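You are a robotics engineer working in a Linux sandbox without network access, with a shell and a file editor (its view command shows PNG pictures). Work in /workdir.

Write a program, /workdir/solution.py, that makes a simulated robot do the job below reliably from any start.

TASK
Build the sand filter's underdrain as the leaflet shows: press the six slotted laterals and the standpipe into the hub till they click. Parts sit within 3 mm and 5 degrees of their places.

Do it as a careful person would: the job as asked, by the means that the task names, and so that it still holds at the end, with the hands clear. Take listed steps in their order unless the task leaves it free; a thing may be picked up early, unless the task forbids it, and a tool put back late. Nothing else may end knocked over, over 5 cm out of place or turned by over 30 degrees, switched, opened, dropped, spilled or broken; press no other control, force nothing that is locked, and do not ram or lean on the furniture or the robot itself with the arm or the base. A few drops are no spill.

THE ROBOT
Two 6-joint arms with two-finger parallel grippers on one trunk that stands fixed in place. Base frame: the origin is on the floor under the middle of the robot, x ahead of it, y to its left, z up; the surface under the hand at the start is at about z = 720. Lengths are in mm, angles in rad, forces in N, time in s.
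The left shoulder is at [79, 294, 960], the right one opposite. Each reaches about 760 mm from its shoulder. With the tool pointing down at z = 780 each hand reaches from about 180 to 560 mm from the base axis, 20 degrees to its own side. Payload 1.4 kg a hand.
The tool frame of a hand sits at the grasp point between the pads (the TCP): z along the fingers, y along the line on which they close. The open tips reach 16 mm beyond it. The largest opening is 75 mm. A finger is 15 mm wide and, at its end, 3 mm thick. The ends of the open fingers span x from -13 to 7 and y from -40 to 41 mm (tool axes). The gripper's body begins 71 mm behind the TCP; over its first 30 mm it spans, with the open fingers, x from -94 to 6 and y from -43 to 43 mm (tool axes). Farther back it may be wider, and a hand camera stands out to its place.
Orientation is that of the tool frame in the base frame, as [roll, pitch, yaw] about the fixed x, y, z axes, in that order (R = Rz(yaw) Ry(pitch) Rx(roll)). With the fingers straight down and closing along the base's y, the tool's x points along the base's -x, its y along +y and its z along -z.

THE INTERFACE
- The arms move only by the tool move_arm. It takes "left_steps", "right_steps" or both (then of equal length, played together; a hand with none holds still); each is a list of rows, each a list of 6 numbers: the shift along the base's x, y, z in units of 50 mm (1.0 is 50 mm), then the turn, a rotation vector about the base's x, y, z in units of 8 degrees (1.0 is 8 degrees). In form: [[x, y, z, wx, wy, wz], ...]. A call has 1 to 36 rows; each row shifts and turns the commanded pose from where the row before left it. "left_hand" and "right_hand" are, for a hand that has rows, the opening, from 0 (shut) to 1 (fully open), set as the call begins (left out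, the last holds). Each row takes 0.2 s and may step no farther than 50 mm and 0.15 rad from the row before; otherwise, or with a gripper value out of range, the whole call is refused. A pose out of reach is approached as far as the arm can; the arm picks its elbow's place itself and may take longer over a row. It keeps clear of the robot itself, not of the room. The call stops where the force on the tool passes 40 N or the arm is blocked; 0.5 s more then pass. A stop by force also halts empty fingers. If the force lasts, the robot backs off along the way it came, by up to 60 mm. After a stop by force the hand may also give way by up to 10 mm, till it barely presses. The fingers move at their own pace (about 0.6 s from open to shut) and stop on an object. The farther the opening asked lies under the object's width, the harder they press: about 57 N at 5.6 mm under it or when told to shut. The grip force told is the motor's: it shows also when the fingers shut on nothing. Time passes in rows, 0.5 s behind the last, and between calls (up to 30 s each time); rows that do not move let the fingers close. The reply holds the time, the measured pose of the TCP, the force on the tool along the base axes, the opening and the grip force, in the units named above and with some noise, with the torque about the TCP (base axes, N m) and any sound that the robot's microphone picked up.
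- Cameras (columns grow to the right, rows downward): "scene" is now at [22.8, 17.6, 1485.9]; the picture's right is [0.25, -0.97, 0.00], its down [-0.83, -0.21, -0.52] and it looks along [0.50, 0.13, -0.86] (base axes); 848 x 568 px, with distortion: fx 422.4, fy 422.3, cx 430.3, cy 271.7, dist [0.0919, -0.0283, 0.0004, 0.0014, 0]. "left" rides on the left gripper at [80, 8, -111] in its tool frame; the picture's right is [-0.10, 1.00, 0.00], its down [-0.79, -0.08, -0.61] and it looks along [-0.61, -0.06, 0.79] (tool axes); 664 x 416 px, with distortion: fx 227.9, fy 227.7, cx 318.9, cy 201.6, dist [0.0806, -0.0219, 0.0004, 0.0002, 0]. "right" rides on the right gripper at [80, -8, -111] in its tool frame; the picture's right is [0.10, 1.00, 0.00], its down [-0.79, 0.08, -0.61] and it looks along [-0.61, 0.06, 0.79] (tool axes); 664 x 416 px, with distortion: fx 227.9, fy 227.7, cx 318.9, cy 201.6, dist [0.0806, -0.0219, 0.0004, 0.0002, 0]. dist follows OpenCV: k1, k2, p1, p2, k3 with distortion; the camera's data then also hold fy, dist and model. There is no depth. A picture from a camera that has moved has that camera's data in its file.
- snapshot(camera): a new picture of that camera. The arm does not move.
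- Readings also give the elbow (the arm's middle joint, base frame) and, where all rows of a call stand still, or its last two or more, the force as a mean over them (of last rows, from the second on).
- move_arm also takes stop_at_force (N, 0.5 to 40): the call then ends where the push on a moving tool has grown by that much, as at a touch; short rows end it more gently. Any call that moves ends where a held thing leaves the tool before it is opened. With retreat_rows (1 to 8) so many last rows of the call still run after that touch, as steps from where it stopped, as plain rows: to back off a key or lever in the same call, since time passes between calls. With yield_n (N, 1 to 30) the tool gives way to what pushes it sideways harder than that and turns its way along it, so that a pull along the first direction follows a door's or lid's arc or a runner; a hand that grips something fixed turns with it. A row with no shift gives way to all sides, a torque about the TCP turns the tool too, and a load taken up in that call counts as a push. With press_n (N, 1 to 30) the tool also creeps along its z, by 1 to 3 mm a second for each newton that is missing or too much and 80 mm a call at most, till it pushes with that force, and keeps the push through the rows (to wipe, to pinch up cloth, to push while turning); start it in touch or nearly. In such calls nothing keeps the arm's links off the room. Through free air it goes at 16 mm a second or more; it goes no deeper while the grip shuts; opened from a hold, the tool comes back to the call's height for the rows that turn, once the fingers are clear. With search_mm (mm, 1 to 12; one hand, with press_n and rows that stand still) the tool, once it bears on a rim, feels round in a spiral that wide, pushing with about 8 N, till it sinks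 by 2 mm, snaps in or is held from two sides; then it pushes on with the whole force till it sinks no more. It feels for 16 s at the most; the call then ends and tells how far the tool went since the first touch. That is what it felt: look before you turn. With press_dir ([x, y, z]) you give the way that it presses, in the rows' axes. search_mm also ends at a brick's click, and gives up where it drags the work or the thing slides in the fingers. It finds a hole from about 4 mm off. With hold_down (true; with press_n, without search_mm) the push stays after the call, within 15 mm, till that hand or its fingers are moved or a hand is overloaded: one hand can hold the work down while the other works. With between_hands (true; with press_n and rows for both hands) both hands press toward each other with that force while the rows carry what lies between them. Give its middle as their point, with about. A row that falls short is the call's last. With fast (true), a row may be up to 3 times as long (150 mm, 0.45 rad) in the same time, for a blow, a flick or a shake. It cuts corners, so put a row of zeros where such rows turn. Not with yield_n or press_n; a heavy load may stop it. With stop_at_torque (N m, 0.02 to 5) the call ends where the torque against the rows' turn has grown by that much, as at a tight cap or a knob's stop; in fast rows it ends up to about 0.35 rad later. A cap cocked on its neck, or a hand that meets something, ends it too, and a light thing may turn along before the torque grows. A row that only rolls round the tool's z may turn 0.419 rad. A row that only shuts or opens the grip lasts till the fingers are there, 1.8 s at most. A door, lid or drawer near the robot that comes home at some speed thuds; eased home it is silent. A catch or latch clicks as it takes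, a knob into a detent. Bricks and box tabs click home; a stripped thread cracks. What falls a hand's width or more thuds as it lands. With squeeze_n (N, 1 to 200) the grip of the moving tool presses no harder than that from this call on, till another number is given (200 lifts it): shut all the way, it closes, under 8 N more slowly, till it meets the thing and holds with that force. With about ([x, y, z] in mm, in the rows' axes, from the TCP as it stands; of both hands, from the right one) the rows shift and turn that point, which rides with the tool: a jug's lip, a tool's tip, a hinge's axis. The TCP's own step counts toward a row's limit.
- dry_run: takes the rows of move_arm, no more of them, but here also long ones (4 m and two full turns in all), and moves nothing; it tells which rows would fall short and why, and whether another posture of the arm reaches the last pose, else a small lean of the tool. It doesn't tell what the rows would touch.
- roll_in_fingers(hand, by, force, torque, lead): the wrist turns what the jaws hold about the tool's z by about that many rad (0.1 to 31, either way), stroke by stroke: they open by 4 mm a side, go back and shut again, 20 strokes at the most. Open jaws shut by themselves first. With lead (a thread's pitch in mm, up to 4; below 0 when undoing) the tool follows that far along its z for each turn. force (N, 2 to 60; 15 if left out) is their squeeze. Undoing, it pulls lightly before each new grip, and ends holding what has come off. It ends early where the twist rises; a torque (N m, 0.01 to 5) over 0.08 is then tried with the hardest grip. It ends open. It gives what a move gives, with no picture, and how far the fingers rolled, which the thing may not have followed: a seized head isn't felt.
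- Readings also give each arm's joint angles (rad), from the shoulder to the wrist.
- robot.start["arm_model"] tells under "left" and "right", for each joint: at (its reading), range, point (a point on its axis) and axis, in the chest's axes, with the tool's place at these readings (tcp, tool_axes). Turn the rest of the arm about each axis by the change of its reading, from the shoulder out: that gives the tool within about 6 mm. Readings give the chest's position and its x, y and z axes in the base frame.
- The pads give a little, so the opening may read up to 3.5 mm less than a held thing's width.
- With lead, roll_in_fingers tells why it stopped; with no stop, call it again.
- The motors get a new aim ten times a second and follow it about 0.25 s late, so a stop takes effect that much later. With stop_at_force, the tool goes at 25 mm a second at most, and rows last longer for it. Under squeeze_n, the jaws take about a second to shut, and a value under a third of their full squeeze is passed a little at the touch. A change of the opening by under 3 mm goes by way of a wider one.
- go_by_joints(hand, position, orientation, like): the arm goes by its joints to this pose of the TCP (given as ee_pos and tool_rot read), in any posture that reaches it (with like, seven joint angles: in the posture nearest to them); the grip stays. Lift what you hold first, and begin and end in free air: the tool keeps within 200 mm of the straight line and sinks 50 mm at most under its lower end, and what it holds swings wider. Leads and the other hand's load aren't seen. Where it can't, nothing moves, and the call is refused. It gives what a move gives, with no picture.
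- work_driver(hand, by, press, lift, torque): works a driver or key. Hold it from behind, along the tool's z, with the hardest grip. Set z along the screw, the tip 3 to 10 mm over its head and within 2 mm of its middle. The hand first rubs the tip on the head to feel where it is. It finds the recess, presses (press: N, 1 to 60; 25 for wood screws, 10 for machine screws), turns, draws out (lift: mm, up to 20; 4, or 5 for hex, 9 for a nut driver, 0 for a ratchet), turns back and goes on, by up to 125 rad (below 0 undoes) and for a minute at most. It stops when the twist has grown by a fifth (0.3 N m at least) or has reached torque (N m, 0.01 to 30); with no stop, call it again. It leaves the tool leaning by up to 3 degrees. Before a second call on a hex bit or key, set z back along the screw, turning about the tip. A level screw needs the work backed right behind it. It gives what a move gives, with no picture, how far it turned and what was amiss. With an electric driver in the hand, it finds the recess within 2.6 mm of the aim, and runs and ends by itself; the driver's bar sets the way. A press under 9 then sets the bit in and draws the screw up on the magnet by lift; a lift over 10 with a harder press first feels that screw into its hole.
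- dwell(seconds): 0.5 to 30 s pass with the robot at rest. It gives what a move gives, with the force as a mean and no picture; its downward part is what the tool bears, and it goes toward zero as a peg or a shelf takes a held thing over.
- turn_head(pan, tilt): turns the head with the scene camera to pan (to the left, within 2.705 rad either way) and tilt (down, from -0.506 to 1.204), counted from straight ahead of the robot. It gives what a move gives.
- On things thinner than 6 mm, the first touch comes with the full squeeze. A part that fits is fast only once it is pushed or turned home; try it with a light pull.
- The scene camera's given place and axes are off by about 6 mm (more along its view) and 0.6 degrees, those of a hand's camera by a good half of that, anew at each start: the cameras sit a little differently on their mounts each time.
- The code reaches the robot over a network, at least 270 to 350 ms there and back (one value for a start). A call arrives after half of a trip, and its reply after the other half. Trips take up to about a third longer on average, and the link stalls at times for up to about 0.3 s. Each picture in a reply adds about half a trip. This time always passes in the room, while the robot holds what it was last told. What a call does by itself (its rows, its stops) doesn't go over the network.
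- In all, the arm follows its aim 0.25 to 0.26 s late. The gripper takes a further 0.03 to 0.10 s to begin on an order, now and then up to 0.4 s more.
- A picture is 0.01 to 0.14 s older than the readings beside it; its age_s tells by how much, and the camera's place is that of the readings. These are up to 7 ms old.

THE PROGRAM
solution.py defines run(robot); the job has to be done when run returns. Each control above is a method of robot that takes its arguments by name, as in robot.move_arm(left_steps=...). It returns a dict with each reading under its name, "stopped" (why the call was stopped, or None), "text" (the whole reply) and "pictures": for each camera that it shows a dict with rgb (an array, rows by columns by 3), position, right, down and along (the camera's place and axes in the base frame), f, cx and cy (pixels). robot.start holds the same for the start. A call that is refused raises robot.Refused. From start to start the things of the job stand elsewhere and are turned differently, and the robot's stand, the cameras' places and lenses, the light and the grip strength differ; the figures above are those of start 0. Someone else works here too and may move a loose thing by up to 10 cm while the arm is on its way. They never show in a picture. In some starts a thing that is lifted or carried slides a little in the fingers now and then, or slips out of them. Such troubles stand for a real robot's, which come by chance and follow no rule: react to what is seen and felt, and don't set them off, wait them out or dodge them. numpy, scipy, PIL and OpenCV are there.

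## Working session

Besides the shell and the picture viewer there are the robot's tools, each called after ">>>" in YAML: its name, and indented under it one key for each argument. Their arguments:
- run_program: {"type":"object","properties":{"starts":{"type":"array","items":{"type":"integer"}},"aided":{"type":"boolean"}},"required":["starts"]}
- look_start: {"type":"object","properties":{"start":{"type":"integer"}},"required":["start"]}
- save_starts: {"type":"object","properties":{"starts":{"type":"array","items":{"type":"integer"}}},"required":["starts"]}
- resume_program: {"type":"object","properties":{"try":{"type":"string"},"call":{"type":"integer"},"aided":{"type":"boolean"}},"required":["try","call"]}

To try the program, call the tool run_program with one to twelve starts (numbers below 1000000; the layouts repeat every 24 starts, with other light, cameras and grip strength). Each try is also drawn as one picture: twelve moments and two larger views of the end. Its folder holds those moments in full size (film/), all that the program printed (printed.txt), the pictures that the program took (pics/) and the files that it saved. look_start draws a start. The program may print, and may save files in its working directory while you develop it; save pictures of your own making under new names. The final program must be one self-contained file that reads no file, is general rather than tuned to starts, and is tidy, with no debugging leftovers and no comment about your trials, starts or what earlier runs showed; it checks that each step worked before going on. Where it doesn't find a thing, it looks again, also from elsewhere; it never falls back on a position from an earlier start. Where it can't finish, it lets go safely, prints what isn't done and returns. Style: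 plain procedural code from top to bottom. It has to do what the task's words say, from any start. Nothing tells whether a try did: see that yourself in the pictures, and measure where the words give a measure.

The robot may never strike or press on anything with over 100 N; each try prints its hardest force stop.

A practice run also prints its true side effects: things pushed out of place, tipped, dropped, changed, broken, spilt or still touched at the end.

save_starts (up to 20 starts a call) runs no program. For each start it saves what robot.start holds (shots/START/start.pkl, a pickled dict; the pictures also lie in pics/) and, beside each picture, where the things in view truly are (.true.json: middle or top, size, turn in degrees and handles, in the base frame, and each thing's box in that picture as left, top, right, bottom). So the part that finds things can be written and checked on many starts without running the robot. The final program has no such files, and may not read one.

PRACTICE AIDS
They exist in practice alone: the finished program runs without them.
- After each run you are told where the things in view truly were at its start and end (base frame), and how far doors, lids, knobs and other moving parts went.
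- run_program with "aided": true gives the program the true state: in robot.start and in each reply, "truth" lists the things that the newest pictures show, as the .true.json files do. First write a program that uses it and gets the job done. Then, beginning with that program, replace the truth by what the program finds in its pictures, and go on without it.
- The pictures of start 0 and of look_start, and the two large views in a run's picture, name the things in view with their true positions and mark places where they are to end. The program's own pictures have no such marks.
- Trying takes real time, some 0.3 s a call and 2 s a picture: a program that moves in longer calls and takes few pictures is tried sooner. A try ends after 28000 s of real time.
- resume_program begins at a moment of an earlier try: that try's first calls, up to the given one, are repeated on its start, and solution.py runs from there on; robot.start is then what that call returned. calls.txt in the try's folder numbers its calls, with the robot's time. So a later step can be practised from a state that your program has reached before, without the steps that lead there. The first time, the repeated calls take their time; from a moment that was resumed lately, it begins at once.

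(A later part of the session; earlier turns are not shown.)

```bash
cd /workdir; ls; ls src dev runs; cat src/a_head.py src/b_parts.py
```

```text
dev
pics
runs
shots
solution.py
src
start0
dev:
an2.py
base0.py
cal1.py
cal2.py
cal3.py
cal4.py
cal5.py
cal6.py
e1.py
e2.py
e3.py
e4.py
e5.py
e6.py
e7.py
e8.py
fing.py
fit0.py
fit1.py
fit2.py
fit3.py
kin.py
kin0.py
kp.py
lay.py
lib.py
load.py
mot0.py
mot1.py
pg.py
pg2.py
st.py
t1.py

runs:
003_start6
004_start22
005_start22
006_start22
006_start7
006_start8
007_start22
008_start22
009_start22
010_start3

src:
a_head.py
b_parts.py
c_arm.py
d_eye.py
"""Build the sand filter's underdrain: six laterals in opposite pairs, then the standpipe.

Lengths are in mm and poses are 4 x 4 matrices in the base frame. A hub's frame lies in the
middle of its foot, x along a socket. A lateral's or the standpipe's frame lies in its
middle, x toward the spigot. A grip is the pose of the tool in the frame of the part.
"""
import itertools

import cv2
import numpy as np
from scipy.spatial.transform import Rotation

TABLE = 720.0
SIDE = {'left': 1, 'right': -1}
OTHER = {'left': 'right', 'right': 'left'}
X, Y, Z = np.eye(3)
inv = np.linalg.inv
norm = np.linalg.norm

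STATE = {}
ARM = {'left': {}, 'right': {}}


class Trouble(Exception):
    """A step did not work; the hands let go and the table is looked at anew."""


# ---------------------------------------------------------------- poses

def frame(position, rotation):
    T = np.eye(4)
    T[:3, :3], T[:3, 3] = rotation, position
    return T


def shift(x=0.0, y=0.0, z=0.0):
    return frame((x, y, z), np.eye(3))


def twist(v):
    """The pose of a shift v[:3] and a rotation vector v[3:]."""
    return frame(v[:3], cv2.Rodrigues(np.array(v[3:], float))[0])


def untwist(T):
    return np.r_[T[:3, 3], Rotation.from_matrix(T[:3, :3]).as_rotvec()]


def turn(axis, degrees):
    return twist(np.r_[0, 0, 0, axis * np.radians(degrees)])


def apply(T, points):
    return points @ T[:3, :3].T + T[:3, 3]


def heading(T):
    return np.degrees(np.arctan2(T[1, 0], T[0, 0]))


def wrap(degrees, period=360):
    return (degrees + period / 2) % period - period / 2


def apart(A, B):
    return norm(A[:3, 3] - B[:3, 3])


def flat(x, y, height, degrees):
    """A level pose at a height over the table."""
    return shift(x, y, TABLE + height) @ turn(Z, degrees)


DOWN = turn(Y, 180)


# ---------------------------------------------------------------- the parts

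def across(axis):
    u = np.cross(axis, Z if abs(axis[2]) < 0.9 else Y)
    return u / norm(u), np.cross(axis, u / norm(u))


def ring(axis, at, radius, lift=0.0, count=36):
    """Points of a circle round an axis, each with its tangent."""
    u, v = across(axis)
    a = np.arange(count)[:, None] * 2 * np.pi / count
    return np.hstack([Z * lift + axis * at + radius * (np.cos(a) * u + np.sin(a) * v),
                      np.cos(a) * v - np.sin(a) * u])


def segment(p, q, count=4):
    s = (np.arange(count)[:, None] + 0.5) / count
    return np.hstack([p + (q - p) * s, np.tile((q - p) / norm(q - p), (count, 1))])


def shape(name, edges, rods, fillers=(), **more):
    """Sharp edges, and cylinders (axis, from, to, radius, lift); fillers only hide things."""
    solids = list(rods) + list(fillers)
    hulls = [np.vstack([ring(a, s, r, lift, 12)[:, :3] for s in (s0, s1)])
             for a, s0, s1, r, lift in solids]
    return dict(name=name, edges=np.vstack(edges), rods=rods, solids=solids, hulls=hulls, **more)


def hub_shape(zs=22, L=50, r=13.4, ri=10.4, di=0, rb=44.5, hb=3, rc=28.8, hc=37, rt=22.8, rti=16.6, hti=0):
    edges = [ring(Z, hb, rb), ring(Z, hc, rc), ring(Z, 58, rt), ring(Z, 58 - hti, rti)]
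    rods = [(Z, 0, hb, rb, 0), (Z, hb, hc, rc, 0), (Z, hc, 58 - max(hti, 0), rt, 0)]
    for k in range(6):
        axis = turn(Z, 60 * k)[:3, 0]
        edges += [ring(axis, L, r, zs, 24), ring(axis, L - di, ri, zs, 24)]
        rods.append((axis, 26, L - max(di, 0), r, zs))
    return shape('hub', edges, rods, height=0, period=60, dark=True)


def lateral_shape(r0=11.5, c0=3, rcap=14, lcap=11, rbody=12.6, h0=32, h1=44, af=14, rs=9.7, c1=1, r1=9):
    corners = [apply(turn(X, 60 * k), Y * af / np.cos(np.pi / 6)) for k in range(7)]
    edges = [ring(X, -60, r0), ring(X, c0 - 60, rcap), ring(X, lcap - 60, rcap), ring(X, 60, r1)]
    for p, q in zip(corners, corners[1:]):
        edges += [segment(p + X * h0, p + X * h1), segment(p + X * h0, q + X * h0),
                  segment(p + X * h1, q + X * h1)]
    rods = [(X, c0 - 60, lcap - 60, rcap, 0), (X, lcap - 60, h0, rbody, 0), (X, h1, 60 - c1, rs, 0)]
    fillers = [(X, h0, h1, af + 0.3, 0), (X, -60, c0 - 59, r0 + 0.5, 0), (X, 58, 60, r1 + 0.3, 0)]
    return shape('lateral', edges, rods, fillers, height=14, period=360, dark=False)


def pipe_shape(r=20, b0=17, b1=29, ls=21, rs=16, c1=1.5, r1=15, ln=99.5):
    edges = [ring(X, -ln, r), ring(X, b0 - ln, r), ring(X, b1 - ln, r),
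             ring(X, ln - ls, r), ring(X, ln, r1)]
    rods = [(X, -ln, ln - ls, r, 0), (X, ln - ls, ln - c1, rs, 0)]
    return shape('standpipe', edges, rods, [(X, ln - 3, ln, r1 + 0.3, 0)],
                 height=26, period=360, dark=False)


HUB, LATERAL, PIPE = hub_shape(), lateral_shape(), pipe_shape()
SPIGOT = 16
SOCKETS = [turn(Z, 60 * k) @ shift(94, 0, 22) @ turn(Z, 180) for k in range(6)]
TOP_SOCKET = shift(z=136.5) @ turn(Y, 90)


def finger(side, opening):
    """Corners of a finger in the tool frame: its thin end, then its base."""
    end = [(7, 0, 16), (-8, 0, 16), (7, 3, 16), (-8, 3, 16)]
    knee = [(7, 0, -16), (-38, 0, -16), (7, 6, -16), (-38, 6, -16)]
    base = [(7, 0, -62), (-92, 0, -45), (7, 25, -55), (7, 25, -66), (-92, 25, -45)]
    return [(np.array(p, float) + Y * opening / 2) * (1, side, 1) for p in (end + knee, knee + base)]


PALM = np.array(list(itertools.product((8, -94), (-45, 45), (-62, -101))), float)
```

```bash
cd /workdir; cat src/c_arm.py
```

```text
# ---------------------------------------------------------------- the arms

LOW = np.array([-2.4, -1.4, 0.42, -1.45, -1.42, -1.94])
HIGH = np.array([2.4, 2.0, 2.9, 1.45, 1.42, 1.94])
STIFFNESS = np.array([80, 80, 80, 11, 11, 10]) * 1000.0         # N mm per rad
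FRICTION_UP = np.array([8, 20, 16, 16, 16, 13]) / 1000          # rad that a joint trails its aim
FRICTION_DOWN = np.array([8, 27, 20, 16, 16, 13]) / 1000
BACKLASH = np.array([2.5, 1.3, 0.3, 0.3, 0.6, 1.3]) / 1000
# How far an arm may be off: six joint zeros, its shoulder's place, its camera's pose.
ARM_DOUBT = np.array([.012, .012, .012, .035, .04, .06, 7, 7, 4, 3, 3, 3, .006, .006, .006])
MOUNT = {h: frame((80.3, 8 * s, -110.4), Rotation.from_matrix(
    [[-.0975 * s, -.7872, -.6089], [.9952, -.0771 * s, -.0597 * s], [0, -.6118, .791]]).as_matrix())
    for h, s in SIDE.items()}


def forward(hand, q):
    """The tool's pose for six joint angles."""
    a, b, c = q[0], q[1] + q[2], q[1] + q[2] + q[3]
    out = 20 + 264 * np.sin(q[1]) - 60 * np.cos(b) + 245 * np.sin(b) + 74 * np.sin(c)
    up = 264 * np.cos(q[1]) + 60 * np.sin(b) + 245 * np.cos(b) + 74 * np.cos(c)
    R = (Rotation.from_euler('ZY', [a, c]) * Rotation.from_euler('XZ', q[4:])).as_matrix()
    wrist = [60 + out * np.cos(a), 300 * SIDE[hand] + out * np.sin(a), 960 + up]
    return frame(wrist + R @ [44, 0, 166.3], R)


def backward(hand, T):
    """The joint angles for a pose of the tool; the elbow is straight where it is too far."""
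    w = T[:3, 3] - T[:3, :3] @ [44, 0, 166.3] - [60, 300 * SIDE[hand], 960]
    a = np.arctan2(w[1], w[0])
    M = turn(Z, -np.degrees(a))[:3, :3] @ T[:3, :3]
    c = np.arctan2(M[0, 2], M[2, 2]) % (2 * np.pi)
    out, up = np.hypot(w[0], w[1]) - 20 - 74 * np.sin(c), w[2] - 74 * np.cos(c)
    fore = np.hypot(60, 245)
    bend = np.arccos(np.clip((out ** 2 + up ** 2 - 264 ** 2 - fore ** 2) / (528 * fore), -1, 1))
    q1 = np.arctan2(out, up) - np.arctan2(fore * np.sin(bend), 264 + fore * np.cos(bend))
    q2 = bend + np.arctan2(60, 245)
    return np.array([a, q1, q2, c - q1 - q2, -np.arcsin(np.clip(M[1, 2], -1, 1)),
                     np.arctan2(M[1, 0], M[1, 1])])


def true_pose(hand, q, errors=None):
    errors = ARM[hand]['errors'] if errors is None else errors
    return shift(*errors[6:9]) @ forward(hand, q + errors[:6])


def camera_pose(hand, q, errors=None):
    errors = ARM[hand]['errors'] if errors is None else errors
    return true_pose(hand, q, errors) @ MOUNT[hand] @ twist(errors[9:])


def angles_for(hand, T):
    errors = ARM[hand]['errors']
    return backward(hand, shift(*-errors[6:9]) @ T) - errors[:6]


def leeway(hand, *poses):
    """The least distance of any joint from its limit, below zero where a pose is out of reach."""
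    q = np.array([angles_for(hand, T) for T in poses])
    return min((q - LOW).min(), (HIGH - q).min())


def motor_angles(hand):
    j, s = STATE['reply'][hand + '_joint angles'], -SIDE[hand]
    return np.array([s * j[0], j[1], j[3], j[4], s * (j[5] - np.pi / 2), s * j[6]])


def angles(hand):
    return motor_angles(hand) - BACKLASH * ARM[hand]['way']


def where(hand):
    return true_pose(hand, angles(hand))


def opening(hand):
    return STATE['reply'][hand + '_opening']


def lead(way):
    """How far the aim has to run ahead of joints that go this way."""
    return way * (np.where(way > 0, FRICTION_UP, FRICTION_DOWN) + BACKLASH)


def lean(hand, force):
    """The offset of the aim with which the soft joints press with this force."""
    q = angles(hand)
    arms = [true_pose(hand, q + d)[:3, 3] - true_pose(hand, q)[:3, 3] for d in 1e-4 * np.eye(6)]
    return np.array(arms) / 1e-4 @ force / STIFFNESS


def send(aims, grips=None):
    """Take the hands through lists of aims (joint angles), together, and listen."""
    rows = {h: [] for h in aims}
    for i in range(max(map(len, aims.values()))):
        steps = {}
        for h in aims:
            q = aims[h][min(i, len(aims[h]) - 1)]
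            old, new = forward(h, ARM[h]['aim']), forward(h, q)
            steps[h] = np.r_[new[:3, 3] - old[:3, 3], untwist(new @ inv(old))[3:]]
            ARM[h]['aim'] = q
        count = 1 + int(max(max(norm(s[:3]) / 48, norm(s[3:]) / 0.145) for s in steps.values()))
        for h in aims:
            rows[h] += [(steps[h] / count / np.repeat([50, np.radians(8)], 3)).tolist()] * count
    widths = {h + '_hand': width / 75 for h, width in (grips or {}).items()}
    for i in range(0, max(map(len, rows.values())), 36):
        reply = STATE['robot'].move_arm(**{h + '_steps': rows[h][i:i + 36] for h in rows}, **widths)
        STATE['reply'] = reply
        STATE['clicks'] += str(reply.get('heard')).count('snap')
        cut_short = reply['stopped'] or [reply[k] for k in reply if 'out of reach' in k]
        if cut_short:
            for h in aims:
                ARM[h].update(aim=motor_angles(h), adrift=True)
        for h in ARM:
            if ARM[h]['part'] and opening(h) < 14:
                name, ARM[h]['part'] = ARM[h]['part']['name'], None
                raise Trouble(f'the {name} slipped out of the {h} hand')
        if cut_short:
            raise Trouble(f'a move was cut short: {cut_short}')


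def rest(hand, rows=2, width=None):
    send({hand: [ARM[hand]['aim']] * rows}, None if width is None else {hand: width})


def aims_along(hand, path):
    """Aims that make the joints follow a path in spite of their friction."""
    aims, last = [], angles(hand)
    for q in path:
        moves = abs(q - last) > 0.002
        ARM[hand]['way'] = np.where(moves, np.sign(q - last), ARM[hand]['way'])
        last = np.where(moves, q, last)
        aims.append(last + lead(ARM[hand]['way']))
    return aims


def eased(count):
    s = np.arange(1, count + 1) / count
    return 0.3 * s + 0.35 * (1 - np.cos(np.pi * s))


def straight(hand, start, goal, step=15.0):
    """Joint angles along the tool's straight way."""
    change = untwist(inv(start) @ goal)
    count = 1 + int(max(norm(change[:3]) / step, norm(change[3:]) / 0.06))
    return [np.clip(angles_for(hand, start @ twist(change * s)), LOW - 0.04, HIGH + 0.04)
            for s in eased(count)]


def slide(goals, step=15.0):
    """Move the hands straight to their goals."""
    aims = {h: aims_along(h, straight(h, where(h), goals[h], step)) for h in goals}
    send({h: aims[h] + aims[h][-1:] for h in aims})


def settle(hand, goal, tolerance=1.0, point=np.zeros(3)):
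    """Nudge the joints till a point that rides with the tool is where the goal puts it."""
    target, nudge = angles_for(hand, goal), np.zeros(6)
    for _ in range(7):
        miss = target - angles(hand)
        if norm(apply(where(hand), point) - apply(goal, point)) < tolerance and abs(miss).max() < 0.012:
            break
        way, moves = np.sign(miss), abs(miss) > 0.002
        again = nudge + way * np.clip(abs(miss), 0.003, 0.01)
        nudge = moves * np.where(nudge * way > 0, again, 0.8 * lead(way))
        ARM[hand]['way'] = np.where(moves, way, ARM[hand]['way'])
        send({hand: [target + nudge] * 3 + [target + BACKLASH * ARM[hand]['way']]})
    if apart(where(hand), goal) > 7:
        raise Trouble(f'the {hand} hand does not get to its place')
```

```bash
cd /workdir; cat src/d_eye.py; cat dev/lib.py dev/load.py dev/lay.py dev/t1.py
```

```text
# ---------------------------------------------------------------- seeing

def project(view, points):
    """Pixels of points given in the base frame."""
    p = apply(inv(view['pose']), points)
    x, y = (p[..., i] / np.maximum(p[..., 2], 0.45 * norm(p, axis=-1)) for i in (0, 1))
    k1, k2, p1, p2, k3 = view['dist']
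    r2 = np.minimum(x * x + y * y, 3.2)
    d = 1 + r2 * (k1 + r2 * (k2 + r2 * k3))
    return np.stack([view['f'] * (x * d + 2 * p1 * x * y + p2 * (r2 + 2 * x * x)) + view['cx'],
                     view['fy'] * (y * d + p1 * (r2 + 2 * y * y) + 2 * p2 * x * y) + view['cy']], -1)


def sample(image, pixels, kind=cv2.INTER_LINEAR):
    return cv2.remap(image, pixels.astype(np.float32), None, kind)


def cover(view, pose, hulls, border=3):
    """Leave out of a view what these convex bodies hide."""
    for hull in hulls:
        corners = cv2.convexHull(project(view, apply(pose, hull)).round().astype(np.int32))
        cv2.fillConvexPoly(view['free'], corners, 0)
        cv2.polylines(view['free'], [corners], True, 0, 2 * border)


def develop(picture):
    """A view: the camera's given pose, the picture's brightness, warmth and gradients."""
    view = {k: picture[k] for k in ('f', 'fy', 'cx', 'cy', 'dist')}
    axes = np.transpose([picture['right'], picture['down'], picture['along']])
    view['pose'] = frame(picture['position'], Rotation.from_matrix(axes).as_matrix())
    rgb = cv2.GaussianBlur(picture['rgb'].astype(np.float32), (0, 0), 0.6)
    view['light'] = rgb.mean(2)
    tint = cv2.GaussianBlur(rgb[..., 0] - rgb[..., 2], (0, 0), 0.7)
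    view['warmth'] = tint / (3 * view['light'] + 20)
    gain = 1 / np.sqrt(cv2.blur(view['light'], (15, 15)) / 128 + 0.1)
    view['slopes'] = np.dstack([cv2.Scharr(c, -1, dx, 1 - dx) / 32 * gain
                                for c in (view['light'], 0.7 * tint) for dx in (1, 0)])
    view['free'] = np.pad(np.ones(np.subtract(tint.shape, 8), np.float32), 4)
    return view


def look(camera):
    """Take a picture; a hand comes to rest first, and its own fingers are left out."""
    if camera != 'scene':
        for _ in range(4):
            before = where(camera)
            rest(camera, 1)
            if apart(before, where(camera)) < 1.2:
                break
    view = develop(STATE['robot'].snapshot(camera=camera)['pictures'][camera])
    if camera == 'scene':
        view['pose'] = STATE['scene shift'] @ view['pose']
        return view
    view['angles'] = backward(camera, view['pose'] @ inv(MOUNT[camera])) - BACKLASH * ARM[camera]['way']
    view['pose'], view['tool'] = camera_pose(camera, view['angles']), true_pose(camera, view['angles'])
    cover(view, view['tool'], finger(1, opening(camera)) + finger(-1, opening(camera)) + [PALM], 4)
    return view


def hidden(part, points, eye):
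    """Which points of a part lie behind its own cylinders."""
    rays = (eye - points) / norm(eye - points, axis=1)[:, None]
    behind = np.zeros(len(points), bool)
    for axis, s0, s1, radius, lift in part['solids']:
        p = points - Z * lift
        along, rate = p @ axis, rays @ axis + 1e-9
        a, b = 1 - rate ** 2 + 1e-9, (p * rays).sum(1) - along * rate
        square = b * b - a * ((p * p).sum(1) - along ** 2 - (radius - 0.35) ** 2)
        root = np.sqrt(np.maximum(square, 0))
        ends = np.sort([(s0 + 0.35 - along) / rate, (s1 - 0.35 - along) / rate], 0)
        behind |= np.minimum((root - b) / a, ends[1]) > np.maximum((-root - b) / a, ends[0]).clip(0)
    return behind


def outline(part, eye):
    """All points of a part that can show as edges from the eye, with their tangents."""
    edges = [part['edges']]
    for axis, s0, s1, radius, lift in part['rods']:
        out = eye - Z * lift - axis * (eye - Z * lift).dot(axis)
        c = min(radius / norm(out), 0.999)
        for side in (1, -1):
            p = Z * lift + radius * (c * out + side * np.sqrt(1 - c * c) * np.cross(axis, out)) / norm(out)
            edges.append(segment(p + axis * s0, p + axis * s1, int((s1 - s0) / 3) + 1))
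    return np.vstack(edges)


def match_edges(view, part, pose, width):
    """A part's visible edge points, their normals in the picture, the way to the picture's
    edge along these, and that edge's strength."""
    eye = apply(inv(pose), view['pose'][:3, 3])
    edges = outline(part, eye)
    pixels = project(view, apply(pose, edges[:, :3]))
    tangent = project(view, apply(pose, edges[:, :3] + edges[:, 3:])) - pixels
    normal = tangent[:, ::-1] * (-1, 1) / (norm(tangent, axis=1)[:, None] + 1e-9)
    steps = np.arange(-width - 0.5, width + 0.6, 0.5)
    slopes = sample(view['slopes'], pixels[:, None] + normal[:, None] * steps[:, None], cv2.INTER_CUBIC)
    strength = norm(np.einsum('nscd,nd->nsc', slopes.reshape(len(edges), -1, 2, 2), normal), axis=2)
    a, b, c = strength[:, :-2], strength[:, 1:-1], strength[:, 2:]
    peaks = b * ((b >= a) & (b > c))
    best = np.arange(len(edges)), (np.sqrt(peaks) * np.exp(-0.7 * (steps[1:-1] / width) ** 2)).argmax(1)
    way = steps[1:-1][best[1]] + (0.25 * (a - c) / np.minimum(a - 2 * b + c, -1e-6))[best].clip(-0.5, 0.5)
    shows = ~hidden(part, edges[:, :3], eye) & (sample(view['free'], pixels[None])[0] > 0.9)
    shows &= norm(tangent, axis=1) > 0.25 * np.median(norm(tangent, axis=1))
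    return shows, edges[:, :3], normal, way, peaks[best]


def fit(views, part, guess, doubt, widths=(5, 4, 3, 2, 1.5, 1.5, 1.5)):
    """Fit a part's pose to the pictures' edges, near a guess with a doubt of (mm, mm, mm,
    degrees, degrees, degrees) in its own axes. Gives the pose and the share of edges met."""
    prior = np.diag(1 / np.r_[doubt[:3], np.radians(doubt[3:])] ** 2)
    probes = np.diag([0.1] * 3 + [0.001] * 3)
    pose = guess
    for width in widths:
        A, b, met = prior.copy(), -prior @ untwist(inv(guess) @ pose), []
        for view in views:
            shows, *found = match_edges(view, part, pose, width)
            points, normal, way, strength = (f[shows] for f in found)
            moved = project(view, np.array([apply(pose @ twist(d), points) for d in [np.zeros(6), *probes]]))
            J = ((moved[1:] - moved[0]) * normal).sum(2).T / probes.diagonal()
            trust = np.clip((strength - 1.5) / 6, 0, 1)
            step = np.zeros(6)
            for _ in range(3):
                weight = 2 * trust / (1 + ((way - J @ step) / (0.3 * width)) ** 2)
                step = np.linalg.solve(A + J.T @ (J * weight[:, None]), b + J.T @ (weight * way))
            A, b = A + J.T @ (J * weight[:, None]), b + J.T @ (weight * way)
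            met += list(np.clip(2 * trust, 0, 1) * np.exp(-(way / 0.7) ** 2))
        pose = pose @ twist(np.linalg.solve(A, b))
    return pose, np.sum(met) / max(len(met), 50)


def top_view(view, height, corner, size, cell):
    """For a grid on a level plane: where it is not bare wood, how light it is against the wood,
    and where it is in view."""
    x, y = np.meshgrid(*(corner[i] + cell * np.arange(size[i] // cell) for i in (0, 1)), indexing='ij')
    pixels = project(view, np.dstack([x, y, np.full(x.shape, TABLE + height)]))
    warmth, light, free = (sample(view[k], pixels) for k in ('warmth', 'light', 'free'))
    free = free > 0.9
    if free.sum() < 100:
        raise Trouble('the table is not in view')
    wood = np.percentile(warmth[free], 75)
    bare = np.clip((warmth - wood + 0.09) / 0.05, 0, 1)
    return (1 - bare) * free, light / np.median(light[free & (bare > 0.5)]), free


def spot(view, part, centre, radius, count):
    """Level poses round a centre where a blotch of the part's size and shade lies on the wood."""
    cell, corner = 3, np.array(centre[:2]) - radius - 120
    height = 24 if part['dark'] else part['height']
    other, light, free = top_view(view, height, corner, 2 * np.ones(2) * (radius + 120), cell)
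    shade = np.clip((1.25 - light) / 0.3 if part['dark'] else (light - 0.5) / 0.3, 0, 1)
    image = np.where(free, other * shade, 0.3).astype(np.float32)
    points = np.vstack(part['hulls'])
    length, width = (0, 42) if part['dark'] else (points[:, 0].max() - 8, points[:, 1].max() - 1)
    x, y = np.mgrid[-40:41, -40:41] * cell
    turns = np.arange(0, 1 if part['dark'] else 180, 6)
    scores = []
    for a in np.radians(turns):
        out = np.hypot((abs(x * np.cos(a) + y * np.sin(a)) - length + width * (length > 0) / 2).clip(0),
                       y * np.cos(a) - x * np.sin(a)) - width
        inner, outer = out < -2, (out > 5) & (out < 18)
        scores.append(cv2.filter2D(image, -1, inner / inner.sum() - outer / outer.sum()))
    score, which = np.max(scores, 0), np.argmax(scores, 0)
    i, j = np.nonzero((score == cv2.dilate(score, np.ones((9, 9)))) & (score > 0.35))
    places = corner + cell * np.transpose([i, j])
    return [flat(*places[k], part['height'], turns[which[i[k], j[k]]])
            for k in np.argsort(-score[i, j]) if norm(places[k] - centre[:2]) < radius][:count]


def find(view, part, centre, radius, count=1, doubt=(8, 8, 4, 2, 2, 10), least=0.4):
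    """Poses of up to count such parts on the table, the best fit first."""
    found = []
    for guess in spot(view, part, centre, radius, 2 * count + 1):
        turns = range(0, 60, 10) if part['period'] == 60 else (0, 180)
        tries = [fit([view], part, guess @ turn(Z, a), doubt, (5, 3, 2, 1.5)) for a in turns]
        found.append(fit([view], part, max(tries, key=lambda t: t[1])[0], doubt, (2, 1.5, 1.5)))
    poses = []
    for pose, quality in sorted(found, key=lambda t: -t[1]):
        if quality > least and all(apart(pose, p) > 22 for p in poses):
            poses.append(pose)
    return poses[:count]


import pickle,json,glob,sys,time
for _f in ('a_head','b_parts','c_arm','d_eye'): exec(compile(open(f'/workdir/src/{_f}.py').read(),_f+'.py','exec'))
np.set_printoptions(precision=2,suppress=True,linewidth=200)
for _h in ARM: ARM[_h].update(errors=np.zeros(15),way=np.zeros(6),part=None)
NAMES={'filter hub':HUB,'slotted lateral':LATERAL,'standpipe':PIPE}
def tpose(t):
    if t['name']=='filter hub': return flat(*t['centre'][:2],0,t['yaw'])
    return flat(*t['centre'][:2],t['centre'][2]-720,t['yaw']+90)
def overlay(rgb,view,items,s=3,size=(400,330),flip=True):
    uv=[]
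    for part,pose in items:
        shows,P,n,way,st=match_edges(view,part,pose,1.5);uv.append(project(view,apply(pose,P))[shows])
    uv=np.vstack(uv)
    c=(uv.min(0)+uv.max(0))/2 if len(uv) else np.array([320,200]);k=-s if flip else s
    A=np.array([[k,0,size[0]/2-k*c[0]],[0,k,size[1]/2-k*c[1]]],float)
    im=(255*(rgb/255.)**.7).astype('uint8');im[...,1]=np.where(view['free']>.5,im[...,1],im[...,1]*.85)
    im=cv2.warpAffine(im,A,size,flags=cv2.INTER_CUBIC)
    for p in uv: cv2.circle(im,tuple(int(round(x)) for x in A@[*p,1]),1,(255,0,0),-1)
    return im
def sheet(tiles,fn='/tmp/a.png',cols=4):
    tiles=list(tiles)
    while len(tiles)%cols: tiles.append(tiles[0]*0)
    cv2.imwrite(fn,np.vstack([np.hstack(tiles[i:i+cols]) for i in range(0,len(tiles),cols)])[...,::-1])
import pickle
def load(run):
    L=pickle.load(open(f'/workdir/runs/{run}/log.pkl','rb'));P=pickle.load(open(f'/workdir/runs/{run}/pics.pkl','rb'))
    out=[];last=None;k=0
    for name,tag,kw,r,cmd in L:
        if 'left_ee_pos' in r: last=r
        if name=='snapshot':
            out.append(dict(cam=P[k][0],tag=P[k][1],pic=P[k][2],truth=P[k][3].get('truth'),r=last,cmd=cmd));k+=1
    return out
from fit0 import *
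import json
exec(open('kin.py').read())
def Ry(d): return rv([0, np.radians(d), 0])
def Rx(d): return rv([np.radians(d), 0, 0])
def tool(heading, pitch=0, roll=0): return Rz(heading) @ Rx(roll) @ Ry(-pitch) @ np.diag([-1.,1,-1])
LO = np.array([-2.5, -1.4, 0.5, -1.45, -1.4, -1.95]); HI = np.array([2.5, 2.0, 2.9, 1.45, 1.4, 1.95])
def reach(h,p,R):
    q=ik(h,p,R);return bool(np.all(q>LO)&np.all(q<HI))
def layout(s):
    T={}
    import glob
    for f in glob.glob(f'../shots/{s}/pics/*.true.json'):
        d=json.load(open(f));d=d if isinstance(d,list) else d.get('things',d)
        for t in d: T[(t['name'],tuple(t['centre']))]=t
    return list(T.values())
if __name__=='__main__':
  for th in (20,35):
    print('pitch',th,'axis angles feasible (deg from y; + = left lateral nearer the robot)')
    for x in range(300,561,40):
        row=''
        for y in range(-60,241,60):
            ok=[a for a in range(-60,61,5) if all(reach(h,np.array([x,y,748.])-Rz(a-90*SIDE[h])[:,0]*d,tool(a-90*SIDE[h],th)) for h in SIDE for d in (70,104,140))]
            row+=f'{(str(min(ok))+".."+str(max(ok))) if ok else "-":>10}'
        print(x,row)
  tiles=[]
  for s in range(24):
    im=np.full((250,400,3),255,'uint8');f=lambda p:(int(210-(p[1]-50)*.35),int(250-(p[0]-180)*.35))
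    T=layout(s)
    for x in (300,400,500):cv2.line(im,f([x,-500]),f([x,700]),(225,225,225))
    cv2.line(im,f([0,0]),f([900,0]),(225,225,225))
    for t in T:
        c=np.array(t['centre'][:2]);u=Rz(t['yaw']+90)[:2,0]
        if t['name']=='filter hub':cv2.circle(im,f(c),17,(0,0,0),-1)
        elif t['name']=='slotted lateral':cv2.line(im,f(c-u*50),f(c+u*50),(0,120,0),9)
        elif t['name']=='standpipe':cv2.line(im,f(c-u*85),f(c+u*85),(255,0,0),14)
        elif t['name']=='leaflet':u=Rz(t['yaw'])[:2,0];cv2.line(im,f(c-u*190),f(c+u*190),(0,0,255),2)
        elif t['name']!='pipe rest' and c[1]<650:cv2.circle(im,f(c),7,(150,150,150),-1)
    cv2.putText(im,str(s),(5,20),0,.6,(0,0,0));cv2.rectangle(im,(0,0),(399,249),(0,0,0));tiles.append(im)
  cv2.imwrite('/tmp/a.png',np.vstack([np.hstack(tiles[i:i+4]) for i in range(0,24,4)]))
from lib import *
from load import load
for run in ('006_start22','006_start7','006_start8','010_start3'):
    a=load(run)[0];v=develop(a['pic']);print(run)
    for name,part in NAMES.items():
        t0=time.time();T=[tpose(t) for t in a['truth'] if t['name']==name]
        G=spot(v,part,[500,50],620,2*len(T)+1);t1=time.time()
        for g in G:
            turns = range(0, 60, 10) if part['period'] == 60 else (0, 180)
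            tries=[fit([v],part,g@turn(Z,x),(8,8,4,2,2,10),(5,3,2,1.5,1.5,1.5)) for x in turns];p=max(tries,key=lambda t:t[1])[0]
            t=min(T,key=lambda t:apart(t,p))
            print('  ',name,g[:2,3],(p-t)[:3,3].round(1),round(wrap(heading(p)-heading(t),part['period']),1),np.array([x[1] for x in tries]))
        print('  time',round(t1-t0,2),round(time.time()-t1,2))
```

```bash
cd /workdir; cat dev/base0.py dev/mot1.py dev/e8.py; cat dev/e7.py | head -120
```

```text
import pickle, time
import numpy as np
import cv2
from scipy.spatial.transform import Rotation as Ro
np.set_printoptions(precision=2, suppress=True, linewidth=200)
LOG = []
G = {}
def rv(v): return Ro.from_rotvec(v).as_matrix()
def Rz(d): return rv([0, 0, np.radians(d)])
def Ry(d): return rv([0, np.radians(d), 0])
def Rx(d): return rv([np.radians(d), 0, 0])
DOWN = np.diag([-1.0, 1.0, -1.0])
def tool(heading, pitch=0, roll=0): return Rz(heading) @ Rx(roll) @ Ry(-pitch) @ DOWN
def pose(h, r=None):
    r = r or G['r']
    return np.array(r[h + '_ee_pos']), Ro.from_euler('xyz', r[h + '_tool_rot']).as_matrix()
def call(name, tag='', **kw):
    r = getattr(G['robot'], name)(**kw)
    G['r'] = r if 'left_ee_pos' in r else G['r']
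    LOG.append((name, tag, kw, {k: r[k] for k in r if k != 'pictures'}, {h: (G['cmd'][h][0].copy(), G['cmd'][h][1].copy()) for h in G['cmd']}))
    return r
def begin(robot):
    G['robot'] = robot; G['r'] = robot.start
    G['cmd'] = {h: pose(h) for h in ('left', 'right')}
def finish():
    pickle.dump(LOG, open('log.pkl', 'wb'))
def rows_to(h, p, R, n=None, step=40, ang=0.12):
    p0, R0 = G['cmd'][h]
    d = np.array(p, float) - p0; w = Ro.from_matrix(R @ R0.T).as_rotvec()
    n = n or int(max(1, np.ceil(np.linalg.norm(d) / step), np.ceil(np.linalg.norm(w) / ang)))
    return [list(d / n / 50) + list(np.degrees(w) / n / 8)] * n
def go(h, p, R, grip=None, n=None, step=40, still=0, quiet=False, **kw):
    rows = rows_to(h, p, R, n, step) + [[0.0] * 6] * still
    kw[h + '_steps'] = [[float(x) for x in r] for r in rows]
    if grip is not None: kw[h + '_hand'] = grip
    G['cmd'][h] = (np.array(p, float), R)
    r = call('move_arm', **kw)
    pm, Rm = pose(h)
    if not quiet:
        print(h, 'cmd', np.array(p, float), 'err', pm - p, 'rot', np.degrees(Ro.from_matrix(Rm @ R.T).as_rotvec()), 'F', r[h + '_wrist_force'], 'open', r[h + '_opening'], r['stopped'], 't', r['t'])
    return r
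def snap(cam, tag=''):
    r = call('snapshot', tag=tag, camera=cam)
    pic = r['pictures'][cam]
    G.setdefault('pics', []).append((cam, tag, dict(pic), {k: r[k] for k in r if k != 'pictures'}))
    return pic
def finish():
    pickle.dump(LOG, open('log.pkl', 'wb'))
    pickle.dump(G.get('pics', []), open('pics.pkl', 'wb'))
def truth(name, r=None):
    return [t for t in (r or G['robot'].start)['truth'] if t['name'] == name]
UP = np.array([8, 20, 16, 18, 17, 14]) * 1e-3
DN = np.array([8, 28, 20, 18, 17, 14]) * 1e-3
LO = np.array([-2.5, -1.4, 0.5, -1.48, -1.48, -2.0]); HI = np.array([2.5, 2.0, 2.9, 1.48, 1.48, 2.0])
OFF = {h: np.zeros(6) for h in SIDE}
def qnow(h): return joints(h, G['r'])
def where(h): return fk(h, qnow(h) + OFF[h])
def qcmd(h): return ik(h, *G['cmd'][h])
def play(paths, grip={}, **kw):
    n = max(len(v) for v in paths.values()); rows = {h: [] for h in paths}
    for i in range(n):
        new = {h: fk(h, paths[h][min(i, len(paths[h]) - 1)]) for h in paths}
        d = {h: np.r_[new[h][0] - G['cmd'][h][0], Ro.from_matrix(new[h][1] @ G['cmd'][h][1].T).as_rotvec()] for h in paths}
        k = int(max(max(1, np.ceil(np.linalg.norm(v[:3]) / 48), np.ceil(np.linalg.norm(v[3:]) / .145)) for v in d.values()))
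        for h in paths:
            rows[h] += [(d[h] / k / np.repeat([50, np.radians(8)], 3)).tolist()] * k; G['cmd'][h] = new[h]
    for h in grip: kw[h + '_hand'] = grip[h]
    for i in range(0, len(rows[h]), 36):
        r = call('move_arm', **{h + '_steps': rows[h][i:i + 36] for h in rows}, **kw)
        odd = [k + ': ' + str(r[k]) for k in r if not k.startswith(('left_', 'right_', 'chest', 'head', 'text', 'truth', 'pictures', 'stopped')) and k != 't' and 'joints allow' not in k]
        if r['stopped'] or odd: print('!!', r['stopped'], odd)
    return r
def line(h, p, R, n):
    q = qnow(h); p0, R0 = where(h); lead = qcmd(h) - q
    w = Ro.from_matrix(R @ R0.T).as_rotvec(); qs = []
    for i in range(1, n + 1):
        q1 = ik(h, p0 + (p - p0) * i / n, rv(w * i / n) @ R0) - OFF[h]
        m = abs(q1 - q) > .002
        lead = np.where(m, np.where(q1 > q, UP, -DN), lead); q = np.where(m, q1, q)
        qs.append(q + lead)
    return qs
def move(goals, grip={}, step=30, still=1, **kw):
    n = 1
    for h, (p, R) in goals.items():
        p0, R0 = where(h); n = max(n, int(np.ceil(np.linalg.norm(p - p0) / step)), int(np.ceil(Ro.from_matrix(R @ R0.T).magnitude() / .1)))
    paths = {h: line(h, np.array(p, float), R, n) for h, (p, R) in goals.items()}
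    return play({h: v + v[-1:] * still for h, v in paths.items()}, grip, **kw)
def settle(goals, its=4, tol=.002):
    for it in range(its):
        paths = {}
        for h, (p, R) in goals.items():
            q = qnow(h); e = ik(h, p, R) - OFF[h] - q; lead = qcmd(h) - q
            band = np.where(e > 0, UP, -DN)
            lead = np.where(abs(e) < tol, lead, e + np.where(lead / band > .8, lead, band * .8))
            paths[h] = [q + lead] * 2
        play(paths)
        print('   settle', {h: ((qnow(h) + OFF[h] - ik(h, *goals[h])) * 1000).round(0).tolist() for h in goals}, {h: (where(h)[0] - goals[h][0]).round(1).tolist() for h in goals})
def grip(g, rows=4, **kw): return play({h: [qcmd(h)] * rows for h in g}, g, **kw)
def home(h, p, R):
    call('go_by_joints', hand=h, position=[float(x) for x in p], orientation=[float(x) for x in Ro.from_matrix(R).as_euler('xyz')])
    G['cmd'][h] = (np.array(p, float), R)
def run(robot):
    begin(robot)
    call('turn_head', pan=0.05, tilt=1.0)
    move({h: (np.array([130, 570 * SIDE[h], 950.]), tool(60 * SIDE[h], 0)) for h in SIDE})
    snap('scene')
    finish()
def run(robot):
    begin(robot)
    call('turn_head', pan=0.05, tilt=1.0)
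    move({h: (np.array([130, 570 * SIDE[h], 950.]), tool(60 * SIDE[h], 0)) for h in SIDE})
    snap('scene')
    rng = np.random.default_rng(0); h = 'right'
    def watch(T, tag):
        print(tag)
        for k in range(4):
            print('    t', G['r']['t'], ((qnow(h) - ik(h, *T)) * 1000).round(0), 'lead', ((qcmd(h) - qnow(h)) * 1000).round(0))
            call('dwell', seconds=[.5, .5, 2, .5][k])
    for i in range(6):
        T = np.array([rng.uniform(300, 450), rng.uniform(-300, -100), rng.uniform(820, 900)]), tool(rng.uniform(0, 70), rng.uniform(0, 35))
        p0, R0 = where(h); n = int(max(np.linalg.norm(T[0] - p0) / 25, Ro.from_matrix(T[1] @ R0.T).magnitude() / .08)) + 2
        if i < 2: move({h: T}); watch(T, 'plain')
        elif i < 4:
            qs = line(h, *T, 200); play({h: [qs[int(199 * (.5 - .5 * np.cos(np.pi * k / n)))] for k in range(1, n + 1)]}); watch(T, 'eased')
            play({h: [ik(h, *T)]}); watch(T, 'zero lead')
        else: home(h, *T); watch(T, 'joints'); play({h: [qcmd(h)]}); watch(T, 'still row')
    T = T[0] + [3, 0, -2], T[1]; home(h, *T); watch(T, 'small joints')
    finish()
```

```bash
cd /workdir; cat dev/cal6.py; cat dev/pg2.py; ls runs/006_start22 runs/008_start22 runs/004_start22; cat dev/fit3.py
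```

```text
from fit0 import *
exec(open('kin.py').read())
X={(22,'left'):([16,4,-3,-14,4,-55],[-7,2,-2]),(22,'right'):([9,18,-9,43,69,-21],[8,5,-1]),(7,'left'):([3,0,2,22,4,95],[6,-1,-2]),(7,'right'):([-8,6,3,-8,18,36],[-2,-1,-3]),(8,'left'):([14,7,-3,-38,24,25],[-9,-2,1]),(8,'right'):([-7,3,-5,-15,-7,13],[-5,-4,-7])}
from cal2 import grav
for (s,h),(o,b) in X.items():
    st=pickle.load(open(f'../shots/{s}/start.pkl','rb'));q=joints(h,st)
    print(s,h,q,fk(h,q)[0],'err',fk(h,q+np.array(o)*1e-3+grav(h,q)*[0,-.39e-3,.84e-3,-3.94e-3,-.03,0])[0]+b-fk(h,q)[0], 'nobase',fk(h,q+np.array(o)*1e-3)[0]-fk(h,q)[0])
    m=st['arm_model'][h]
    if s==22: print(m)
from pg import *
import lay,pg
pg.LO[:]=[-2.5,-1.4,.42,-1.47,-1.47,-1.97];pg.HI[:]=[2.5,2,2.9,1.47,1.47,1.97]
def grasp(hd,ro,th,fl): return Rz(hd)@Rx(ro)@Ry(-th)@Rz(180*fl)@np.diag([-1.,1,-1])
K=[(1,35),(1,25),(1,15),(1,0),(1,-15),(1,-30),(0,-30),(0,-15),(0,0),(0,15),(0,30),(0,45),(0,55)]
print(K)
for s in range(24):
    T=layout(s);t=[t for t in T if t['name']=='standpipe'][0];c=np.array(t['centre']);hd=t['yaw']+90;u=Rz(hd)[:,0]
    print(f'{s:2d}',c[:2].astype(int),int(hd),end=' | ')
    for fl,th in K:
        best=None
        for sp in (10,16,50,100):
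            for ro in range(-60,61,3):
              for back in (8,):
                R=grasp(hd,ro,th,fl)
                p=c+u*(sp-99.5)-R[:,2]*back
                if clear('right',p,R,24,c,u)<2 or margin('right',p,R)<0 or margin('right',p-R[:,2]*30,R)<0 or margin('right',p+[-20,0,50],R)<0:continue
                k=(abs(ro),-sp)
                if best is None or k<best[0]:best=(k,sp,ro)
        print(f'{best[1]:3d},{-best[2]:2d}' if best else '   -  ',end=' ')
    print()
for fl,th in K:
    R0=grasp(0,0,th,fl)
    for hub in ([400,0],[500,0],[450,100]):
        ok=[y for y in range(-180,180,10) if all(margin('right',np.array([*hub,z]),Rz(y)@Ry(90)@R0)>0 for z in (940,985))]
        print(fl,th,hub,len(ok),end=' | ')
    print()
runs/004_start22:
calls.txt
film
film.png
log.pkl
pics
pics.pkl
printed.txt
solution.py

runs/006_start22:
calls.txt
film
film.png
log.pkl
pics
pics.pkl
printed.txt
solution.py

runs/008_start22:
calls.txt
film
film.png
log.pkl
pics
pics.pkl
printed.txt
solution.py
from fit0 import *
import fit0
pics=pickle.load(open('../runs/004_start22/pics.pkl','rb'))[1:]
names='r0 c0 rcap lcap rbody h0 h1 af rs c1 r1 ln'.split();vals=[11,3,14,12,12.3,92,104,14,10,2,8,120]
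L=[((372,-248),-23),((447,-341),-11),((478,-445),-1)]
views=[]
for i,j in [(11,0),(13,0),(13,1),(14,0),(15,0),(15,1),(15,2),(12,1)]:
    R=Rz(L[j][1]);v=view(pics[i][2],np.array([*L[j][0],734])-60*R[:,0],R)
    D=rv([np.radians(-1.5),np.radians(4.5),0]);v['R']=D@v['R'];v['t']=D@v['t']
    f=cv2.GaussianBlur(v['pic']['rgb'].astype('float32'),(0,0),.8);c=(f[...,0]-f[...,2])/(f.sum(2)+20)
    m=ndi.binary_fill_holes(ndi.binary_closing((c<.085)&(f.mean(2)>75),iterations=2))
    print(silfit(v,lateral(*vals),m),end=' ');views.append(v)
fit(lateral,names,vals,[],views,widths=(2,))
vals=fit(lateral,names,vals,[n for n in names if n!='ln'],views,widths=(2,2,1.5,1.5,1.2,1.2))
draw([views[i] for i in(0,1,2,3,4,5)],'/tmp/a.png',s=3.3,gam=1)
for v in views: print(np.linalg.norm(v['t']),(camR(v['pic'])@v['R'])[:,2])
names='r ls rs b0 b1 ln c1 r1'.split();vals=[20,20,16,15,27,199,2,14]
views=[]
for i in (16,17,18):
    R=Rz(106);v=view(pics[i][2],np.array([592,-306,748])-99.5*R[:,0],R)
    D=rv([np.radians(-1.5),np.radians(4.5),0]);v['R']=D@v['R'];v['t']=D@v['t']
    f=cv2.GaussianBlur(v['pic']['rgb'].astype('float32'),(0,0),.8);c=(f[...,0]-f[...,2])/(f.sum(2)+20)
    m=ndi.binary_fill_holes(ndi.binary_closing((c<.01)&(f.mean(2)>60),iterations=2))
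    print(silfit(v,pipe(*vals),m),end=' ');views.append(v)
vals=fit(pipe,names,vals,[n for n in names if n!='r'],views,widths=(4,4,3,2,2,1.5,1.5,1.2,1.2))
draw(views,'/tmp/b.png',s=3.3,gam=1,cols=1,size=(1300,450))
```

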